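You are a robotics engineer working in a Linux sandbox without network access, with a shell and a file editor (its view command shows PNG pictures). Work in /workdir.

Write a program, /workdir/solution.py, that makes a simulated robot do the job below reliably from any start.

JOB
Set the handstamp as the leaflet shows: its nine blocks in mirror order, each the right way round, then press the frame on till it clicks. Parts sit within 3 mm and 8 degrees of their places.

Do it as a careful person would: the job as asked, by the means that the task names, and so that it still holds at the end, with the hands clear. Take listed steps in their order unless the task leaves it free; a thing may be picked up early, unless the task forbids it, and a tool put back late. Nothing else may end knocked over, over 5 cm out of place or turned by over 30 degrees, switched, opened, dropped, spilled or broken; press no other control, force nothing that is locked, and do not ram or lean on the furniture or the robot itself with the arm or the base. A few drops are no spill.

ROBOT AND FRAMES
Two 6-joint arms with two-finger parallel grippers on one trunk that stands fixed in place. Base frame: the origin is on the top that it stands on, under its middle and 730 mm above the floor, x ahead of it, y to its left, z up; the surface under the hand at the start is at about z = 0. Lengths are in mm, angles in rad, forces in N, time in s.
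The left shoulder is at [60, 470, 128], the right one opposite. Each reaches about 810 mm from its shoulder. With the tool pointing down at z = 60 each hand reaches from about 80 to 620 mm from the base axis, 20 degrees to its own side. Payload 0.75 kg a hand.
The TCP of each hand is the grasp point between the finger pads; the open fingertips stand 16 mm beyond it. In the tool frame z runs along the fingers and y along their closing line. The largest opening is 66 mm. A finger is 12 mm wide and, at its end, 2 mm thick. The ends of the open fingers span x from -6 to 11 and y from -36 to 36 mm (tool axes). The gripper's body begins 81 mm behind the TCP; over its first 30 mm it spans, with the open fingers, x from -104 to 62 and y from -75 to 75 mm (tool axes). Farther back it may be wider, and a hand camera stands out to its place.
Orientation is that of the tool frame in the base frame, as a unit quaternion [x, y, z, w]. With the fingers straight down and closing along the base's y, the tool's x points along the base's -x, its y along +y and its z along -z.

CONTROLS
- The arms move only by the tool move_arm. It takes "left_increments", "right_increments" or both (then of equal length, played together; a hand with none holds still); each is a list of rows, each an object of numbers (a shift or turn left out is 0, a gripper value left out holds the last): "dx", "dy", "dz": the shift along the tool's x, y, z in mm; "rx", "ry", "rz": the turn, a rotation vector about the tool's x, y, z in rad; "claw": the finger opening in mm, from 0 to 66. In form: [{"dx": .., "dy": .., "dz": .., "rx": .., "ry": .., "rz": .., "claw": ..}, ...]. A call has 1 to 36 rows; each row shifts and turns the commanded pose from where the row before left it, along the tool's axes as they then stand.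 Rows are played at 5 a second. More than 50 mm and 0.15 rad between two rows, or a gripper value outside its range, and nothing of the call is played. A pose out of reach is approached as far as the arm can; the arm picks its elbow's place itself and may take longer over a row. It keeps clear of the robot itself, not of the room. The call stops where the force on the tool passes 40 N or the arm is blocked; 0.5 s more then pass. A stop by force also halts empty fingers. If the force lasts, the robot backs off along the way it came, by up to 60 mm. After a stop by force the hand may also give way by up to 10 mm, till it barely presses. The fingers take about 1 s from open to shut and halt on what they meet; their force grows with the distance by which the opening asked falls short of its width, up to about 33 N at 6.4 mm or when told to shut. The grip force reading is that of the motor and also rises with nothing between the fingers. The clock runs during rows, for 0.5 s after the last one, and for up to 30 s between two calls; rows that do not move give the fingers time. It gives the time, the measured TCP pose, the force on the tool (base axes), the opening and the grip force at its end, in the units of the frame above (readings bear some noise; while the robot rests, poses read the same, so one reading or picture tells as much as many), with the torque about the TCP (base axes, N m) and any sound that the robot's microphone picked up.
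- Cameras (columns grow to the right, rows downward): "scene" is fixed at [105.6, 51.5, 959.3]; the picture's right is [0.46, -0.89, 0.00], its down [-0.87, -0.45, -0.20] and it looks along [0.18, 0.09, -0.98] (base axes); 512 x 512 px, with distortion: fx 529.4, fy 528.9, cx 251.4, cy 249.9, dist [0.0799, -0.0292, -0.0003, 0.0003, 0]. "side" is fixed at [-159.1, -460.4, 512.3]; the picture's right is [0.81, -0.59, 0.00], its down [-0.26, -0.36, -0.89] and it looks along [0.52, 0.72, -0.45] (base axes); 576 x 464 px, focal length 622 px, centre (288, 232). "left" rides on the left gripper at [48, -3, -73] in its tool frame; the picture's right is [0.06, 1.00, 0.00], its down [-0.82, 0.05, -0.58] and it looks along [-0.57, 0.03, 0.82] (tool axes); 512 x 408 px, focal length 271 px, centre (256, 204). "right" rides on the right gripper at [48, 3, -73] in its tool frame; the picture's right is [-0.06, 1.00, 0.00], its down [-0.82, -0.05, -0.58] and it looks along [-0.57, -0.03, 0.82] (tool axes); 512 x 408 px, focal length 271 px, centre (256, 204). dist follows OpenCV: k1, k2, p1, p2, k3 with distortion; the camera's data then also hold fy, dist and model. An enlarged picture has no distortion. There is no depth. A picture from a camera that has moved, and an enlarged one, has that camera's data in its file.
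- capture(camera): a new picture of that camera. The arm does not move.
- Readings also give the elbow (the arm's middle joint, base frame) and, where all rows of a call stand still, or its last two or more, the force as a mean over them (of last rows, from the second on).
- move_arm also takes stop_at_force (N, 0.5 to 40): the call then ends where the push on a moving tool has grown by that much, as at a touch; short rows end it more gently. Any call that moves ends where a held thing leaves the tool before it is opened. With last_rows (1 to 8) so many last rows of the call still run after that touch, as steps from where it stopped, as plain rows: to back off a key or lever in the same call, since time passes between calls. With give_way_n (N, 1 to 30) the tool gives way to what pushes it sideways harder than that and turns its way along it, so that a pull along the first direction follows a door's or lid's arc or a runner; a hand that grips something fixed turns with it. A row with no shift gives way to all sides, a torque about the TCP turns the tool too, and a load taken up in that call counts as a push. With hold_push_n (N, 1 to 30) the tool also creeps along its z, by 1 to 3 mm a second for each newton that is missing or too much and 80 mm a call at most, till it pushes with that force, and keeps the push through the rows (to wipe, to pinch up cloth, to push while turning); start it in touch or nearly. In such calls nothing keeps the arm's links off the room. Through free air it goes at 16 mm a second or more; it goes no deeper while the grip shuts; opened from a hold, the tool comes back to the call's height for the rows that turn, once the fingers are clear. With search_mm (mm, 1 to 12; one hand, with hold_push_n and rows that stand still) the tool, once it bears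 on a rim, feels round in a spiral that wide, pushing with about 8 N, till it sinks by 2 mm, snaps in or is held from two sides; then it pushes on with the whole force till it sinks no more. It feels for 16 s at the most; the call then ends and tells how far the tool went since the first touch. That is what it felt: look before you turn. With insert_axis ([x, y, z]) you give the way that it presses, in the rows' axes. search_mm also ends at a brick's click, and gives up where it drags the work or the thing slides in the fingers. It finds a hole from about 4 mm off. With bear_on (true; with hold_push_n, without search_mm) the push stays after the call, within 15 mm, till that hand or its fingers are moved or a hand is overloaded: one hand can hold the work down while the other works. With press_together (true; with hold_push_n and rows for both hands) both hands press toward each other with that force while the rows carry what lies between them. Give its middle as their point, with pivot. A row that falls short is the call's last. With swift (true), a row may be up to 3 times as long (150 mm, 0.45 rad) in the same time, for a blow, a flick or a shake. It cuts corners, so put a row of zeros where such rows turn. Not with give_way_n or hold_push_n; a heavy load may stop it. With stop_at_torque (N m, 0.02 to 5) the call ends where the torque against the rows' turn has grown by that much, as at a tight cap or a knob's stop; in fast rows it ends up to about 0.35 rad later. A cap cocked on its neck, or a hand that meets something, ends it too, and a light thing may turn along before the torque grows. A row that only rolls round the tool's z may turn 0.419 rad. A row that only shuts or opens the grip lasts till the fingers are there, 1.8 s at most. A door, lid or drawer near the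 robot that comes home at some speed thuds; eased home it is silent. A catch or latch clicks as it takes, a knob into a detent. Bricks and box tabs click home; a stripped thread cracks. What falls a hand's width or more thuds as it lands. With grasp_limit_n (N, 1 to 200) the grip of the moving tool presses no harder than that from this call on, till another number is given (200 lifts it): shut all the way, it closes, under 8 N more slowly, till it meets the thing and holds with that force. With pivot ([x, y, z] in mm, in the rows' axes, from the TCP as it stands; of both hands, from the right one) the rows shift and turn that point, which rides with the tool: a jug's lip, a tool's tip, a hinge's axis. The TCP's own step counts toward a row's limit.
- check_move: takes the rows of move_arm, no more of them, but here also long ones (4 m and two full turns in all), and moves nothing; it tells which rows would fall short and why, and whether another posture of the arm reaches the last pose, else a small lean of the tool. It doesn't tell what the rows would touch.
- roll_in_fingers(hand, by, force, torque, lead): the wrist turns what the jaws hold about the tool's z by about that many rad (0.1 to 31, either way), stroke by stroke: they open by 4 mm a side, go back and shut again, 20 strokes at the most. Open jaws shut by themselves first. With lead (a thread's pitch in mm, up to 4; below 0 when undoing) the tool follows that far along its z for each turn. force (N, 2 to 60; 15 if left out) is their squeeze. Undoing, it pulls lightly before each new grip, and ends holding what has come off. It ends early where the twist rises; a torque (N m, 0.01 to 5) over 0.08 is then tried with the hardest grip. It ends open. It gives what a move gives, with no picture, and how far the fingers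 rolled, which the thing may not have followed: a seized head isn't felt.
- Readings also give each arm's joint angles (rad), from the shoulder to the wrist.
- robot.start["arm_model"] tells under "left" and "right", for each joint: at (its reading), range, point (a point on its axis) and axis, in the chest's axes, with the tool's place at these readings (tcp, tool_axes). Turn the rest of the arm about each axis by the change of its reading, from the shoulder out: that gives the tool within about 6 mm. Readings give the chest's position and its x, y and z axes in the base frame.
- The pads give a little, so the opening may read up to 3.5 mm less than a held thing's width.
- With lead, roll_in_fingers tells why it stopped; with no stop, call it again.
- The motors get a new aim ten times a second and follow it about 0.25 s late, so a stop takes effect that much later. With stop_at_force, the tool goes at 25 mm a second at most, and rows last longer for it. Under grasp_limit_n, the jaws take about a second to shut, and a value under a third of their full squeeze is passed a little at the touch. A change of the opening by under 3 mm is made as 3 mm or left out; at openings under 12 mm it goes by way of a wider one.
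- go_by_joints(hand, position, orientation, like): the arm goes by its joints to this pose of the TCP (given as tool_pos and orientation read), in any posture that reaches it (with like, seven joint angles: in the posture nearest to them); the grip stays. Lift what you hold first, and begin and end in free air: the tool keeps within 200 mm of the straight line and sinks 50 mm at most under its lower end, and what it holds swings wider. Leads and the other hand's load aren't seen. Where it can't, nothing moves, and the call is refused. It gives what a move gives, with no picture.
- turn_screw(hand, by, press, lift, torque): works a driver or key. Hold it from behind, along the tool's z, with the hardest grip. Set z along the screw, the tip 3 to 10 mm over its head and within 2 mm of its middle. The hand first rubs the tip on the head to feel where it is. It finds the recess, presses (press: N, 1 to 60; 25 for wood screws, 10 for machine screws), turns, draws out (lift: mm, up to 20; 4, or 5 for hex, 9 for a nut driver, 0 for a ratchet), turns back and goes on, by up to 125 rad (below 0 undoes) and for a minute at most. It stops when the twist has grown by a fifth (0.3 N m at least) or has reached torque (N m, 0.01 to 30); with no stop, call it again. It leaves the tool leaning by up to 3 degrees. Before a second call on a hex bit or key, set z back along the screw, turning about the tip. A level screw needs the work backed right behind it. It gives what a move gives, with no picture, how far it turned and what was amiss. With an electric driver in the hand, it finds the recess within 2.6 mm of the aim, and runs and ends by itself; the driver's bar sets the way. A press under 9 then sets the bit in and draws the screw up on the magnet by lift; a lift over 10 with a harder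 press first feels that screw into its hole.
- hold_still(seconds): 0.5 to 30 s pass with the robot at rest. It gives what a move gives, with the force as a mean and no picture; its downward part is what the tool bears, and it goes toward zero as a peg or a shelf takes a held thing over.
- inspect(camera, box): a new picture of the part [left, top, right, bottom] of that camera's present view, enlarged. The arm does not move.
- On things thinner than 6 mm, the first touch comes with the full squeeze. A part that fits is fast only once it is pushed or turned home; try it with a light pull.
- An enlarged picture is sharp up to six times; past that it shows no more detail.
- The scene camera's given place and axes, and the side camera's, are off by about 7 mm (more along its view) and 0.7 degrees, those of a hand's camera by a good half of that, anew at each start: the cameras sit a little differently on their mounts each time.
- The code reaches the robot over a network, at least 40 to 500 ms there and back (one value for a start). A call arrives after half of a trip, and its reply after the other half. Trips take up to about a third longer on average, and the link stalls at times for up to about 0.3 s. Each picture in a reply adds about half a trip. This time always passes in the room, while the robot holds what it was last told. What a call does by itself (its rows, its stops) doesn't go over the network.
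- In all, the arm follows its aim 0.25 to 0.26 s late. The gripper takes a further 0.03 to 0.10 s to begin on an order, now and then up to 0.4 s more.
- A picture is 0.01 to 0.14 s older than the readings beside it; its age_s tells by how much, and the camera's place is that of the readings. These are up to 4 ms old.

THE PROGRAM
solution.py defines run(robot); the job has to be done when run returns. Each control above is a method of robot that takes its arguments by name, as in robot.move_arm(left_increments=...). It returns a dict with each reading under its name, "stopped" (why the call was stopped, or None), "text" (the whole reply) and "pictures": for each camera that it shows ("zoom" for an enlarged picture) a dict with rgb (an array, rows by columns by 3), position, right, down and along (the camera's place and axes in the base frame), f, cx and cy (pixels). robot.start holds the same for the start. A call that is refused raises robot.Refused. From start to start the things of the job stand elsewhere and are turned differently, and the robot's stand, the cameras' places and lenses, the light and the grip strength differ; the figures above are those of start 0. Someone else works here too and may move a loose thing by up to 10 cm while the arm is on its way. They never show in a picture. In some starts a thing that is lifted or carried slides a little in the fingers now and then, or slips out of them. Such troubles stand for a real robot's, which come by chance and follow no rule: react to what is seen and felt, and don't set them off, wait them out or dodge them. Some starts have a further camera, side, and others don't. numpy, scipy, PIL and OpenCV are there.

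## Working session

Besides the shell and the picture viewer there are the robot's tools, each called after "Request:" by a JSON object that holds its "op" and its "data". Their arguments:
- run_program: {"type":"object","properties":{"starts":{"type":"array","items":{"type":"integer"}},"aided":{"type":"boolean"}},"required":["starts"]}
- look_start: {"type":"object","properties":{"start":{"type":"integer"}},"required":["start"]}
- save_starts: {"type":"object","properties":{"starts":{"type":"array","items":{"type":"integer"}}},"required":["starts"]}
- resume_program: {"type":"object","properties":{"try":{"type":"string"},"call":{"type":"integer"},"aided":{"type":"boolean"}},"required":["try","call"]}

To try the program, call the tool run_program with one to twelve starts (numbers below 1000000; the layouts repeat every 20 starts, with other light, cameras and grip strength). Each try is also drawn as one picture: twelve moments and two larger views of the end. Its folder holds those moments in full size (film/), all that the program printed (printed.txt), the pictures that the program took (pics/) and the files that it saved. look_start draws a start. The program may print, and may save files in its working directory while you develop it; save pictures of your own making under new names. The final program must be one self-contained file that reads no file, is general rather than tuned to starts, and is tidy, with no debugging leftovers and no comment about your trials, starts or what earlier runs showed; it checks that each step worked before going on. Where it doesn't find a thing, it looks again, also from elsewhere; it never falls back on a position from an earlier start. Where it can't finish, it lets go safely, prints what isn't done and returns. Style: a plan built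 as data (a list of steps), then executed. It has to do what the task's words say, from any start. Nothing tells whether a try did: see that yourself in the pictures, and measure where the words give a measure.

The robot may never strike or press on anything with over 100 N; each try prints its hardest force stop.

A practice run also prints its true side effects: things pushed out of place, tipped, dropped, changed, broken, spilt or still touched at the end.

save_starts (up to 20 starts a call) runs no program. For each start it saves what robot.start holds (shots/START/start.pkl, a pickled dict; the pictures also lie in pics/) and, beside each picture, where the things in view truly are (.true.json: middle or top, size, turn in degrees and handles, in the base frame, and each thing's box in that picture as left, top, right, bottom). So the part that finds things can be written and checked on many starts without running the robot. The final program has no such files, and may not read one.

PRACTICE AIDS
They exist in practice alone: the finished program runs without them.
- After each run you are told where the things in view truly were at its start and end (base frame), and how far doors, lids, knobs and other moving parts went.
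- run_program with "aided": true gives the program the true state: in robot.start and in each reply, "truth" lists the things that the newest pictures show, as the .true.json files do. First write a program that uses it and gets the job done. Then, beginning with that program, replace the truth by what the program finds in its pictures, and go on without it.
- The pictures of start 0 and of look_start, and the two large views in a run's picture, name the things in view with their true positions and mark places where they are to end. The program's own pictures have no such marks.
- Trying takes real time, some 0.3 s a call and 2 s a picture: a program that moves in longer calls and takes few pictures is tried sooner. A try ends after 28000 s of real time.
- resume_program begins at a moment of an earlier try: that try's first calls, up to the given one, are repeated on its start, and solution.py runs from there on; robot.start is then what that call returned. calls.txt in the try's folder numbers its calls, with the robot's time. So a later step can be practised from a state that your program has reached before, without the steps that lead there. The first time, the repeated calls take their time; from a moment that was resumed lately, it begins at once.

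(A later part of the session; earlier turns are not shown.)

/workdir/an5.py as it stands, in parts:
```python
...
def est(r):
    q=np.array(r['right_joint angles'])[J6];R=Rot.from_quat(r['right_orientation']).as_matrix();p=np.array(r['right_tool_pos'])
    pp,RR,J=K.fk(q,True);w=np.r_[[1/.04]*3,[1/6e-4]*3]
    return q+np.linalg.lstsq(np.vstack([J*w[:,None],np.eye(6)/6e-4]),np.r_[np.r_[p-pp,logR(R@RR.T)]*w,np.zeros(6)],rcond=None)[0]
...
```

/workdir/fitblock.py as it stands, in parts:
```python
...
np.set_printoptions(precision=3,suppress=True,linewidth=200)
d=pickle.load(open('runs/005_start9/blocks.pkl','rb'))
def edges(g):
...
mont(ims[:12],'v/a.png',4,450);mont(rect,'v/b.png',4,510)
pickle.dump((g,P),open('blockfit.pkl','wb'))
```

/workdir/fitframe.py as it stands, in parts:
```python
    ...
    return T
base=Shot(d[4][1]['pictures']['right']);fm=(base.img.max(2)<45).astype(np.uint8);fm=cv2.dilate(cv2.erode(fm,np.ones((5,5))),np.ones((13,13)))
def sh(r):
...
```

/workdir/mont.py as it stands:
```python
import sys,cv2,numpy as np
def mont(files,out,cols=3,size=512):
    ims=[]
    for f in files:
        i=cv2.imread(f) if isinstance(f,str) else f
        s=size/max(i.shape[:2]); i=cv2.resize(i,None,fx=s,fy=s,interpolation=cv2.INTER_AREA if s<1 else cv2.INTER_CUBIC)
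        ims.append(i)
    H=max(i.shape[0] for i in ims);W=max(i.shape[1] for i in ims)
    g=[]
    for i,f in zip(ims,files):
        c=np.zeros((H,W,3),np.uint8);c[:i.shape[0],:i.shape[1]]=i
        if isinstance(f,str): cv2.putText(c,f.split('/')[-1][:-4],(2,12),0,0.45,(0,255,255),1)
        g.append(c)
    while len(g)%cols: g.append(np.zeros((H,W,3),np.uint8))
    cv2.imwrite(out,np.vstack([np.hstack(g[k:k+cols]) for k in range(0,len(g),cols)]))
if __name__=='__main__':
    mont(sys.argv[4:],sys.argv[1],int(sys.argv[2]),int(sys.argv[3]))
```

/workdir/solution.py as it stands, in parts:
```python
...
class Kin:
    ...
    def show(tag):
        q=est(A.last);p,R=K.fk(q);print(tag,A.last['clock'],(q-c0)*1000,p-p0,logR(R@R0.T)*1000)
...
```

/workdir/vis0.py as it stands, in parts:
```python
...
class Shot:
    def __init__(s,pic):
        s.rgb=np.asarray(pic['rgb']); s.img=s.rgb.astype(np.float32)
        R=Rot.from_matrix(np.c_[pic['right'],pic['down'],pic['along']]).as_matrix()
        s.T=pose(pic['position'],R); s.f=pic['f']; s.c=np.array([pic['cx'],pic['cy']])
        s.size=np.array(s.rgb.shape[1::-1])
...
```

```bash
mkdir -p /workdir/src; cd /workdir; cat > src/a_geom.py <<'EOF'
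"""Sets the handstamp to print MINT 47238 and presses its retaining frame on.

The scene camera finds the parts roughly. Every grasp and every insertion is then steered
with the hand's own camera, by fitting edge models of the parts to its pictures.
Lengths are in mm, poses are 4x4 matrices in the base frame.
"""
import cv2
import numpy as np
from scipy.ndimage import gaussian_filter1d
from scipy.spatial.transform import Rotation

# ---------------------------------------------------------------- poses


def rot(vector):
    return Rotation.from_rotvec(np.array(vector, float)).as_matrix()


def rotvec(matrix):
    return Rotation.from_matrix(matrix[:3, :3]).as_rotvec()


def pose(place=(0, 0, 0), turn=None):
    T = np.eye(4)
    T[:3, 3] = place
    if turn is not None:
        T[:3, :3] = turn
    return T


def shift(x=0.0, y=0.0, z=0.0):
    return pose((x, y, z))


def spin(yaw):
    return pose(turn=rot((0, 0, yaw)))


def inv(T):
    return pose(-T[:3, :3].T @ T[:3, 3], T[:3, :3].T)


def apply(T, points):
    return np.asarray(points, float) @ T[:3, :3].T + T[:3, 3]


def yaw_of(T):
    return np.arctan2(T[1, 0], T[0, 0])


def wrap(angle):
    return (angle + np.pi) % (2 * np.pi) - np.pi


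def unit(v):
    return v / (np.linalg.norm(v, axis=-1, keepdims=True) + 1e-12)


def norm(v):
    return float(np.linalg.norm(v))


def grid(*axes):
    """All combinations of the given values, one to a row."""
    return np.stack(np.meshgrid(*axes, indexing="ij"), -1).reshape(-1, len(axes)).astype(float)


def span(half, step):
    return np.arange(-half, half + step / 2, step)


UP = np.array([0.0, 0.0, 1.0])
DOWNWARD = pose(turn=np.diag([-1.0, 1.0, -1.0]))

EOF
cat > src/b_models.py <<'EOF'
# ---------------------------------------------------------------- models of the parts

BOARD_Z = 10.0

# A block's origin is the middle of its sole; y points to the top of its glyph.
FOOT = (6.0, 9.5, 8.5)
STEM = (6.0, 7.5, 24.0)
STEM_ROUNDING = 0.5
GLYPH_TOP = 25.5
STROKE = 0.93
LOOP = [(2, 0), (4, 1.6), (4, 4.1), (2, 5.75), (-2, 5.75), (-4, 4.1), (-4, 1.6), (-2, 0), (2, 0)]
GLYPHS = {
    "M": [[(-4, -5.75), (-4, 5.75), (0, -0.4), (4, 5.75), (4, -5.75)]],
    "I": [[(-2.4, 5.75), (2.4, 5.75)], [(0, 5.75), (0, -5.75)], [(-2.4, -5.75), (2.4, -5.75)]],
    "N": [[(-4, 5.75), (-4, -5.75), (4, 5.75), (4, -5.75)]],
    "T": [[(-4, 5.75), (4, 5.75)], [(0, 5.75), (0, -5.75)]],
    "4": [[(-2, -5.75), (-2, 5.75), (4, -2.6), (-4, -2.6)]],
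    "7": [[(4, 5.75), (-4, 5.75), (1.3, -5.75)]],
    "2": [[(4, 4.1), (2, 5.75), (-2, 5.75), (-4, 4.1), (-4, 2), (4, -5.75), (-4, -5.75)]],
    "3": [[(4, 4.1), (2, 5.75), (-2, 5.75), (-4, 4.1), (-4, 1.6), (-2, 0), (0.7, 0)],
          [(-2, 0), (-4, -1.6), (-4, -4.1), (-2, -5.75), (2, -5.75), (4, -4.1)]],
    "8": [LOOP, [(x, -y) for x, y in LOOP]],
    "K": [[(4, 5.75), (4, -5.75)], [(-4, 5.75), (4, -0.8)], [(1.4, 1.2), (-4, -5.75)]],
    "A": [[(-4, -5.75), (0, 5.75), (4, -5.75)], [(-2.6, -2.2), (2.6, -2.2)]],
    "6": [[(-2.4, 5.75), (0.5, 5.75), (4, 2), (4, -4.1), (2, -5.75), (-2, -5.75), (-4, -4.1),
           (-4, -0.8), (-2, 1), (4, 1)]],
}
SAME_BOTH_WAYS = "IN8"

# The holder's origin is the middle of its top face; x runs to the right as seen from its red mark.
HOLDER_Z = 60.0
HOLDER = (88.75, 18.0, 11.0)
POCKET = (6.5, 10.0, 8.0)
POCKET_X = [-63.75 + 15.0 * k + 7.5 * (k > 4) for k in range(9)]
PIN_X, PIN_RADIUS, PIN_TOP = 80.75, 3.0, 8.0
CRADLE = (95.0, 25.0, -6.0)

# The frame's origin is the middle of its underside.
FRAME = (88.75, 18.0, 8.5)
WINDOW = (71.25, 8.0)

# A finger in the tool's axes: its end, and how each face leans for a mm back from the end.
TIP_Z = 16.0
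TIP_X = (-4.0, 7.0)
TIP_THICKNESS = 1.5
LEAN = {"far": 0.28, "near": 0.34, "inner": 0.05, "outer": 0.33}

# The colour that falls off from the inside of an edge to its outside; ANY takes every contrast.
ANY, RED, PALE, DARK = (0, 0, 0), (1, -2, 1), (0, 0, 1.7), (-0.6, -0.6, -0.6)
EDGE = np.dtype([("at", float, 3), ("way", float, 3), ("a", float, 3), ("b", float, 3),
                 ("cue", float, 3), ("rounding", float), ("crease", float), ("weight", float)])


def edge_points(at, way, a, b, cue=ANY, rounding=0.0, crease=0.0, weight=1.0):
    """Points on an edge between faces with normals a and b.

    The edge counts as an outline, and with the share `crease` also where both faces show.
    """
    edges = np.zeros(len(at), EDGE)
    for name, value in zip(EDGE.names, (at, way, a, b, cue, rounding, crease, weight)):
        edges[name] = value
    return edges


def line(start, end, a, b, step=1.0, trim=1.0, **kind):
    start, end = np.array(start, float), np.array(end, float)
    length, way = norm(end - start), unit(end - start)
    along = np.linspace(trim, length - trim, max(2, round((length - 2 * trim) / step) + 1))
    return edge_points(start + along[:, None] * way, way, a, b, **kind)


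def corners(half):
    x, y = half[:2]
    return [((x, y), (0, 1, 0)), ((-x, y), (-1, 0, 0)), ((-x, -y), (0, -1, 0)), ((x, -y), (1, 0, 0))]


def rim(half, z, facing, x=0.0, hollow=False, **kind):
    """The four level edges of a box, or of an opening, whose level face looks up (1) or down (-1)."""
    c = corners(half)
    return np.concatenate([
        line((c[i][0][0] + x, c[i][0][1], z), (c[i - 3][0][0] + x, c[i - 3][0][1], z),
             np.multiply(c[i][1], -1 if hollow else 1), facing * UP, **kind) for i in range(4)])


def posts(half, z0, z1, **kind):
    c = corners(half)
    return np.concatenate([line((*c[i][0], z0), (*c[i][0], z1), c[i][1], c[i - 1][1], **kind)
                           for i in range(4)])


def ring(x, radius, z, facing, hollow=False, **kind):
    angle = np.arange(16) * np.pi / 8
    out = np.c_[np.cos(angle), np.sin(angle), 0 * angle]
    return edge_points(out * radius + (x, 0, z), np.cross(UP, out), -out if hollow else out,
                       facing * UP, **kind)


def box(low, high):
    """A convex solid: rows (normal, offset), with normal . point <= offset inside."""
    return np.c_[np.vstack([np.eye(3), -np.eye(3)]), np.r_[high, np.negative(low)]]


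def slab(half, z0, z1, x=0.0, y=0.0):
    return box((x - half[0], y - half[1], z0), (x + half[0], y + half[1], z1))


def placed(T, solids, grow=0.0):
    out = []
    for solid in solids:
        normals = solid[:, :3] @ T[:3, :3].T
        out.append(np.c_[normals, solid[:, 3] + normals @ T[:3, 3] + grow])
    return out


def hidden(eye, points, solids):
    """Which of the points lie behind or in one of the solids."""
    out = np.zeros(len(points), bool)
    for solid in solids:
        rate = (points - eye) @ solid[:, :3].T
        t = (solid[:, 3] - solid[:, :3] @ eye) / np.where(abs(rate) < 1e-9, 1e-9, rate)
        enter = np.where(rate <= -1e-9, t, 0).max(1)
        out |= enter < np.where(rate > -1e-9, t, 1).min(1).clip(max=1)
    return out


def stroke_distance(glyph, xy):
    best = np.full(xy.shape[:-1], np.inf)
    for stroke in GLYPHS[glyph]:
        for p, q in zip(np.array(stroke[:-1], float), np.array(stroke[1:], float)):
            t = ((xy - p) @ (q - p) / ((q - p) @ (q - p))).clip(0, 1)
            best = np.minimum(best, np.linalg.norm(xy - p - t[..., None] * (q - p), axis=-1))
    return best


def glyph_edges(glyph):
    spine, out = [], []
    around = np.arange(10) * np.pi / 5 + 0.3
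    for stroke in GLYPHS[glyph]:
        stroke = np.array(stroke, float)
        for p, q in zip(stroke[:-1], stroke[1:]):
            count = max(2, round(norm(q - p) / 0.8))
            for t, side in grid((np.arange(count) + 0.5) / count, (-1, 1)):
                spine.append(p + t * (q - p))
                out.append(side * unit(q - p)[::-1] * (-1, 1))
        for p in stroke:
            spine += [p] * len(around)
            out += list(np.c_[np.cos(around), np.sin(around)])
    spine, out = np.array(spine), np.array(out)
    free = stroke_distance(glyph, spine + out * (STROKE + 0.7)) > STROKE + 0.68
    at, out = (spine + out * STROKE)[free], np.pad(out[free], ((0, 0), (0, 1)))
    return np.concatenate([
        edge_points(np.c_[at, np.full(len(at), z)], np.cross(UP, out), out, facing * UP, cue=RED, weight=0.6)
        for z, facing in ((GLYPH_TOP, 1), (STEM[2], -1))])


class Model:
    """Edges to look for, the solids that hide them, and the point that the fit turns about."""

    def __init__(self, edges, solids=(), middle=(0, 0, 0), blend=0.0):
        self.edges, self.solids = np.concatenate(edges), list(solids)
        self.middle, self.blend = np.array(middle, float), blend


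BLOCK_SOLIDS = [slab(FOOT, 0, FOOT[2]), slab(STEM, 0, STEM[2])]


def block_model(glyph, cue):
    edges = [rim(FOOT, 0, -1, cue=cue), rim(FOOT, FOOT[2], 1, cue=cue), posts(FOOT, 0, FOOT[2], cue=cue),
             rim(STEM, STEM[2], 1, cue=cue, rounding=STEM_ROUNDING),
             posts(STEM, FOOT[2], STEM[2], cue=cue, rounding=STEM_ROUNDING)]
    return Model(edges + ([glyph_edges(glyph)] if glyph else []), BLOCK_SOLIDS, (0, 0, 15))


def finger_solids(opening):
    def face(normal, point):
        normal = unit(np.array(normal, float))
        return np.r_[normal, normal @ point]

    solids = []
    for side in (1, -1):
        y = side * opening / 2
        solids.append(np.array([
            face((0, 0, 1), (0, 0, TIP_Z)), face((0, 0, -1), (0, 0, -60)),
            face((-1, 0, LEAN["far"]), (TIP_X[0], 0, TIP_Z)), face((1, 0, LEAN["near"]), (TIP_X[1], 0, TIP_Z)),
            face((0, -side, -LEAN["inner"]), (0, y, TIP_Z)),
            face((0, side, LEAN["outer"]), (0, y + side * TIP_THICKNESS, TIP_Z))]))
    return solids


def finger_model(opening):
    edges = []
    for side in (1, -1):
        y = side * opening / 2
        far, near = np.array([TIP_X[0], y, TIP_Z]), np.array([TIP_X[1], y, TIP_Z])
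        outer, inward = near + (0, side * TIP_THICKNESS, 0), (0, -side, 0)
        edges += [
            line(far, near, inward, UP, step=0.5, cue=DARK),
            line(far, far + 25 * np.array([-LEAN["far"], side * LEAN["inner"], -1]),
                 inward, (-1, 0, LEAN["far"]), cue=DARK),
            line(outer, outer + 25 * np.array([LEAN["near"], side * LEAN["outer"], -1]),
                 (1, 0, LEAN["near"]), (0, side, LEAN["outer"]), cue=DARK)]
    return Model(edges, middle=(0, 0, TIP_Z))

EOF
cat > src/c_fit.py <<'EOF'
# ---------------------------------------------------------------- pictures and model fitting


class Shot:
    """A picture without distortion, and its camera."""

    def __init__(self, picture):
        self.image = np.asarray(picture["rgb"], np.float32)
        axes = np.c_[picture["right"], picture["down"], picture["along"]]
        self.pose = pose(picture["position"], Rotation.from_matrix(axes).as_matrix())
        self.f, self.centre = picture["f"], np.array([picture["cx"], picture["cy"]])
        self.size = np.array(self.image.shape[1::-1])

    @property
    def eye(self):
        return self.pose[:3, 3]

    def pixel(self, points):
        local = apply(inv(self.pose), points)
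        return self.f * local[..., :2] / np.maximum(local[..., 2:], 1.0) + self.centre

    def on_plane(self, pixels, T):
        """Where the rays of these pixels meet the xy plane of pose T, in T's axes."""
        flat = (np.asarray(pixels, float) - self.centre) / self.f
        rays = np.concatenate([flat, np.ones_like(flat[..., :1])], -1) @ (T[:3, :3].T @ self.pose[:3, :3]).T
        eye = apply(inv(T), self.eye)
        return eye - rays * (eye[2] / rays[..., 2:])

    def shows(self, pixels, margin=0.0):
        return ((pixels > margin) & (pixels < self.size - margin)).all(-1)

    def scale(self, point):
        """Pixels to the mm at that point."""
        return self.f / max(apply(inv(self.pose), point)[2], 1.0)

    def read(self, pixels, image=None):
        pixels = (pixels - 0.5).astype(np.float32)
        return cv2.remap(self.image if image is None else image, pixels[..., 0], pixels[..., 1],
                         cv2.INTER_LINEAR, borderMode=cv2.BORDER_REPLICATE)

    def flatten(self, T, xs, ys, image=None):
        """The picture laid on the xy plane of pose T, indexed [x, y], and where it shows that plane."""
        pixels = self.pixel(apply(T, grid(xs, ys, [0]))).reshape(len(xs), len(ys), 2)
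        return self.read(pixels, image), self.shows(pixels)


def redness(rgb):
    log = np.log(rgb + 12.0)
    return log[..., 0] - 2 * log[..., 1] + log[..., 2]


def contrast(slope, cue, colour):
    """How strong an edge is, given the slope of the colour from its inside to its outside."""
    strength = np.where(cue.any(-1), -(slope * cue).sum(-1), np.linalg.norm(slope, axis=-1))
    return np.maximum(strength, 0) / (colour.mean(-1) + 25)


def edges_in_view(shot, model, T, screens=(), margin=3.0):
    """The model's edge points that the picture should show, with their outward ways in the picture."""
    edges, eye = model.edges.copy(), apply(inv(T), shot.eye)
    sight = unit(eye - edges["at"])
    fa, fb = (sight * edges["a"]).sum(1), (sight * edges["b"]).sum(1)
    outline, crease = fa * fb < 0, (fa > 0) & (fb > 0)
    edges["weight"] *= np.where(outline, 1.0, crease * edges["crease"])
    edges["cue"][crease] = ANY
    outward = unit(edges["a"] * abs(fb)[:, None] + edges["b"] * abs(fa)[:, None])
    keep = (edges["weight"] > 0) & ~hidden(eye, edges["at"], placed(np.eye(4), model.solids, -0.05))
    edges["at"] += edges["rounding"][:, None] * (outward - edges["a"] - edges["b"])
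    points = apply(T, edges["at"])
    pixels = shot.pixel(points)
    keep &= shot.shows(pixels, margin) & ~hidden(shot.eye, points, screens)
    edges, points, pixels, outward = edges[keep], points[keep], pixels[keep], outward[keep]
    along = shot.pixel(points + 0.5 * edges["way"] @ T[:3, :3].T) - pixels
    across = unit(along[:, ::-1] * (-1, 1))
    flip = ((shot.pixel(points + 0.5 * outward @ T[:3, :3].T) - pixels) * across).sum(1) < 0
    across[flip] *= -1
    keep = np.linalg.norm(along, axis=1) > 0.08 * shot.scale(apply(T, model.middle))
    return edges[keep], pixels[keep], along[keep], across[keep]


class Sighting:
    """For each edge point in view, the strongest few edges of the picture within reach (mm) of it."""

    def __init__(self, shot, model, T, screens, reach):
        self.shot = shot
        self.edges, self.pixels, along, self.across = edges_in_view(shot, model, T, screens)
        if not len(self.edges):
            return
        depth = apply(inv(shot.pose) @ T, self.edges["at"])[:, 2]
        self.scale = shot.f / depth
        scale = np.median(self.scale)
        steps = span(np.ceil(reach * scale) + 5, 0.5)
        lines = self.pixels[:, None] + self.across[:, None] * steps[:, None]
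        colour = np.mean([shot.read(lines + t * along[:, None]) for t in span(1, 0.5)], 0)
        slope = 2 * gaussian_filter1d(colour, 1.5, axis=1, order=1)
        strength = contrast(slope, self.edges["cue"][:, None], colour)
        if model.blend:
            strength = gaussian_filter1d(strength, 2 * max(model.blend * scale, 1.0), axis=1)
        before, here, after = strength[:, :-2], strength[:, 1:-1], strength[:, 2:]
        peaks = np.where((here > before) & (here >= after) & (abs(steps[1:-1]) < steps[-1] - 2), here, 0)
        exact = steps[1:-1] + 0.25 * (before - after) / np.minimum(before - 2 * here + after, -1e-9)
        best = np.argsort(-peaks, axis=1)[:, :4]
        self.offsets, peaks = np.take_along_axis(exact, best, 1), np.take_along_axis(peaks, best, 1)
        relative = peaks / (peaks[:, :1] + 1e-9)
        self.trust = ((peaks - 0.008) / (peaks + 0.03)).clip(0) * np.sqrt(relative)

    def misses(self, T, width):
        """Each point's distance (mm) to its likeliest edge, and the trust in that match."""
        moved = ((self.shot.pixel(apply(T, self.edges["at"])) - self.pixels) * self.across).sum(1)
        miss = (self.offsets - moved[:, None]) / self.scale[:, None]
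        width = np.maximum(width, 0.6 / self.scale)[:, None]
        trust = self.trust / (1 + (miss / width) ** 2) ** 2
        rows, best = np.arange(len(miss)), trust.argmax(1)
        return miss[rows, best], trust[rows, best]

    def rates(self, T, middle):
        """How far each point moves across its edge (mm) for a shift and a turn of the part."""
        camera = inv(self.shot.pose) @ T
        local = apply(camera, self.edges["at"])
        way = np.c_[self.across, -(self.across * local[:, :2]).sum(1) / local[:, 2]] @ camera[:3, :3]
        return np.c_[way, np.cross(self.edges["at"] - middle, way)]


class Fit:
    """A fitted pose, the share of its edge points that were found, and their number."""

    def __init__(self, T, found=0.0, count=0, red=0.0):
        self.pose, self.found, self.count, self.red = T, found, count, red


def fit(shots, model, guess, slack, reaches, screens=(), start=None, middle=None):
    """Fits the model's pose to the pictures.

    slack holds how far it may plausibly lie from the guess: along and about the model's x, y and z.
    """
    middle = model.middle if middle is None else np.array(middle, float)
    stiffness = np.diag(1 / np.square(slack))
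    T = guess if start is None else start
    for reach in reaches:
        sightings = [s for s in (Sighting(shot, model, T, screens, reach) for shot in shots) if len(s.edges)]
        if not sightings:
            return Fit(guess)
        for width in reach * np.array([0.8, 0.6, 0.45, 0.35]):
            off = inv(T) @ guess
            normal, pull = stiffness.copy(), stiffness @ np.r_[apply(off, middle) - middle, rotvec(off)]
            for s in sightings:
                miss, trust = s.misses(T, width)
                rates = s.rates(T, middle)
                weight = trust * s.edges["weight"] / (0.15 ** 2 + (0.5 / s.scale) ** 2 + (0.3 * width) ** 2)
                normal += rates.T @ (rates * weight[:, None])
                pull += rates.T @ (weight * miss)
            step = np.linalg.solve(normal, pull)
            T = T @ pose(middle + step[:3], rot(step[3:])) @ pose(-middle)
    found = np.concatenate([s.misses(T, 0.3)[1] for s in sightings]) > 0.15
    red = (np.concatenate([s.edges["cue"] for s in sightings]) == RED).all(1)
    return Fit(T, found.mean(), int(found.sum()), found[red].mean() if red.any() else 0.0)


def sweep(shot, model, guess, shifts, yaws=(0.0,), screens=(), blur=0.6, most=260):
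    """Of the guess shifted (in its own axes) and turned in all these ways, the pose that fits best."""
    middle = apply(guess, model.middle)
    sigma = max(blur * shot.scale(middle), 0.8)
    smooth = cv2.GaussianBlur(shot.image, (0, 0), sigma)
    by_row, by_column = (g * sigma for g in np.gradient(smooth, axis=(0, 1)))
    best, best_score = guess, -1.0
    for yaw in yaws:
        T = guess @ pose(model.middle) @ spin(yaw) @ pose(-model.middle)
        edges, _, _, across = edges_in_view(shot, model, T, screens)
        if not len(edges):
            continue
        some = np.linspace(0, len(edges) - 1, min(most, len(edges))).astype(int)
        edges, across = edges[some], across[some].astype(np.float32)
        for part in np.array_split(shifts @ guess[:3, :3].T, len(shifts) // 1500 + 1):
            pixels = shot.pixel(apply(T, edges["at"]) + part[:, None])
            slope = shot.read(pixels, by_column) * across[:, :1] + shot.read(pixels, by_row) * across[:, 1:]
            strength = contrast(slope, edges["cue"].astype(np.float32), shot.read(pixels, smooth))
            scores = (strength / (strength + 0.08) * shot.shows(pixels)).mean(1)
            if scores.max() > best_score:
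                best, best_score = pose(part[scores.argmax()]) @ T, scores.max()
    return best, best_score

EOF
cat > dev.py <<'EOF'
import glob,pickle,json,sys,os
for f in sorted(glob.glob('/workdir/src/*.py')): exec(compile(open(f).read(),f,'exec'))
from mont import mont
np.set_printoptions(precision=2,suppress=True,linewidth=200)
def draw(shot,model,T,screens=(),im=None,col=(0,255,0),gain=1.0):
    im=np.clip(shot.image*gain,0,255).astype(np.uint8)[...,::-1].copy() if im is None else im
    for u in edges_in_view(shot,model,T,screens)[1]: cv2.circle(im,tuple(int(v) for v in (u-.5)*16),12,col,-1,cv2.LINE_AA,4)
    return im
def label(im,t,y=20): cv2.putText(im,t,(4,y),0,0.55,(0,255,255),1,cv2.LINE_AA); return im
def tool_of(r,side): return pose(r[side+'_tool_pos'],Rotation.from_quat(r[side+'_orientation']).as_matrix())
NAMES={'letter m block':'M','letter i block':'I','letter n block':'N','letter t block':'T','figure four block':'4','figure seven block':'7','figure two block':'2','figure three block':'3','figure eight block':'8','letter k block':'K','letter a block':'A','figure six block':'6'}
EOF
cat > cal_block.py <<'EOF'
exec(open('dev.py').read())
d=pickle.load(open('runs/005_start9/blocks.pkl','rb'));g,P=pickle.load(open('blockfit.pkl','rb'))
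V=[(NAMES[n],Shot(r['pictures']['zoom']),T) for (n,t,tg,a,r),T in zip(d,P) if abs(T[2,3]-10)<20]
sl=(5,5,8,.1,.1,.1)
def build(x,gl):
    global FOOT,STEM,GLYPH_TOP,STROKE,STEM_ROUNDING,BLOCK_SOLIDS
    FOOT=(x[0],9.5,x[1]);STEM=(x[2],x[3],x[4]);GLYPH_TOP=x[4]+x[5];STROKE=x[6];STEM_ROUNDING=x[7]
    BLOCK_SOLIDS=[slab(FOOT,0,FOOT[2]),slab(STEM,0,STEM[2])]
    m=block_model(gl,PALE);red=(m.edges['cue']==RED).all(1)
    e=m.edges['at'];sp=e[red,:2]-m.edges['a'][red,:2]*STROKE
    e[red,:2]+=sp*(x[8:10]-1)
    return m
x=np.array([6,8.5,6,7.5,24,1.5,.93,.5,1,1])
def tagged(x,gl):
    m=build(x,gl);m.edges['crease']=-np.arange(len(m.edges))*1e-12;return m
for it in range(4):
    H=np.zeros((10,10));b=np.zeros(10);out=[]
    for k,(gl,s,T) in enumerate(V):
        m=build(x,gl);F=fit([s],m,T,sl,(1.5,1,.6,.4));T=F.pose;V[k]=(gl,s,T);out.append((F.found,F.red))
        S=Sighting(s,m,T,(),.5);miss,tr=S.misses(T,.15);Jp=S.rates(T,m.middle)
        e=S.edges;at=e['at'];red=(e['cue']==RED).all(1);stem=e['rounding']>0;foot=~red&~stem
        W=Jp[:,:3];G=np.zeros((len(e),10));ab=e['a']+e['b'];hor=abs(e['way'][:,2])<.5
        G[:,0]=foot*W[:,0]*ab[:,0];G[:,1]=foot*hor*(at[:,2]>1)*W[:,2]
        G[:,2]=stem*W[:,0]*ab[:,0];G[:,3]=stem*W[:,1]*ab[:,1];G[:,4]=(red|(stem&hor))*W[:,2]
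        G[:,5]=red*(e['b'][:,2]>0)*W[:,2];G[:,6]=red*(W*e['a']).sum(1)
        G[:,7]=stem*(np.linalg.norm(W,axis=1)-(W*ab).sum(1))
        G[:,8]=red*W[:,0]*(at[:,0]-e['a'][:,0]*STROKE);G[:,9]=red*W[:,1]*(at[:,1]-e['a'][:,1]*STROKE)
        w=tr*e['weight'];A=Jp.T@(Jp*w[:,None]);B=Jp.T@(G*w[:,None]);K=np.linalg.solve(A,B)
        Gr=G-Jp@K;H+=Gr.T@(Gr*w[:,None]);b+=Gr.T@(w*miss)
    x=x+np.linalg.solve(H,b);np.set_printoptions(precision=3);print(x,np.sqrt(np.diag(np.linalg.inv(H)))*0.05,np.mean(out,0),np.min(out,0))
# stroke vertices
for gl in GLYPHS:
    vs=sorted({p for st in GLYPHS[gl] for p in st});H=np.eye(2*len(vs))*0.3;b=np.zeros(2*len(vs))
    for g2,s,T in V:
        if g2!=gl:continue
        S=Sighting(s,build(x,gl),T,(),.6);miss,tr=S.misses(T,.3);W=S.rates(T,np.zeros(3))[:,:2]
        for e,mi,t_,w in zip(S.edges,miss,tr,W):
            if not(e['cue']==RED).all():continue
            sp=(e['at'][:2]-e['a'][:2]*STROKE)/x[8:10];best=(9,)
            for st in GLYPHS[gl]:
                for p,q in zip(st[:-1],st[1:]):
                    P_,Q=np.array(p),np.array(q);t=np.clip((sp-P_)@(Q-P_)/((Q-P_)@(Q-P_)),0,1);best=min(best,(norm(sp-P_-t*(Q-P_)),p,q,t))
            r=np.zeros(2*len(vs));_,p,q,t=best;r[2*vs.index(p):][:2]+=(1-t)*w;r[2*vs.index(q):][:2]+=t*w
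            H+=np.outer(r,r)*t_;b+=r*t_*mi
    dv=np.linalg.solve(H,b).reshape(-1,2)
    print(gl,[[tuple(np.round(np.array(p)*x[8:10]+dv[vs.index(p)],2).tolist()) for p in st] for st in GLYPHS[gl]])
EOF
time python3 cal_block.py
```

```text
[ 6.023  8.243  6.007  7.424 23.616  1.433  0.868  0.466  0.991  0.984] [0.005 0.043 0.006 0.006 0.073 0.025 0.004 0.019 0.001 0.001] [0.98  0.987] [0.872 0.899]
[ 6.022  8.201  6.016  7.414 23.546  1.472  0.846  0.466  0.989  0.979] [0.004 0.036 0.005 0.005 0.062 0.02  0.003 0.018 0.001 0.001] [0.985 0.996] [0.915 0.952]
[ 6.021  8.193  6.019  7.414 23.522  1.482  0.84   0.469  0.989  0.978] [0.004 0.036 0.005 0.005 0.061 0.02  0.003 0.018 0.001 0.001] [0.986 0.998] [0.926 0.952]
[ 6.021  8.19   6.02   7.415 23.512  1.484  0.838  0.469  0.989  0.978] [0.004 0.036 0.005 0.005 0.061 0.02  0.003 0.018 0.001 0.001] [0.986 0.998] [0.926 0.952]
M [[(-3.97, -5.5), (-3.97, 5.64), (-0.03, -0.75), (3.96, 5.63), (3.98, -5.49)]]
I [[(-2.48, 5.65), (2.5, 5.64)], [(-0.01, 5.62), (0.0, -5.64)], [(-2.48, -5.63), (2.5, -5.64)]]
N [[(-3.97, 5.57), (-3.96, -5.59), (3.96, 5.58), (3.97, -5.57)]]
T [[(-3.88, 5.64), (3.89, 5.64)], [(-0.0, 5.62), (-0.0, -5.59)]]
4 [[(-2.0, -5.6), (-1.96, 5.58), (3.95, -2.5), (-3.88, -2.52)]]
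7 [[(3.87, 5.64), (-3.95, 5.63), (1.32, -5.61)]]
2 [[(3.92, 3.91), (1.98, 5.7), (-1.94, 5.69), (-3.91, 3.88), (-3.96, 1.79), (3.93, -5.58), (-3.86, -5.63)]]
3 [[(3.88, 4.19), (2.1, 5.66), (-1.98, 5.64), (-3.79, 3.95), (-3.75, 1.71), (-2.04, 0.1), (0.69, 0.18)], [(-2.04, 0.1), (-3.97, -1.66), (-3.93, -3.88), (-1.98, -5.65), (2.06, -5.68), (3.88, -4.18)]]
8 [[(1.89, 0.05), (3.94, 1.75), (3.94, 3.81), (1.92, 5.66), (-1.94, 5.66), (-3.95, 3.86), (-3.93, 1.73), (-1.94, 0.01), (1.89, 0.05)], [(1.89, 0.05), (3.94, -1.79), (3.94, -3.86), (1.96, -5.66), (-1.96, -5.66), (-3.94, -3.88), (-3.94, -1.75), (-1.94, 0.01), (1.89, 0.05)]]
K [[(3.97, 5.58), (3.96, -5.57)], [(-3.91, 5.63), (3.82, -0.94)], [(1.37, 1.18), (-3.93, -5.58)]]
A [[(-3.95, -5.57), (0.0, 5.6), (3.94, -5.56)], [(-2.57, -2.25), (2.57, -2.24)]]
6 [[(-2.29, 5.67), (0.42, 5.66), (3.97, 1.95), (3.95, -3.82), (1.95, -5.63), (-1.97, -5.63), (-3.94, -3.84), (-3.96, -0.92), (-1.91, 0.95), (3.95, 0.99)]]
real	0m4.368s
user	0m3.839s
sys	0m0.313s
```

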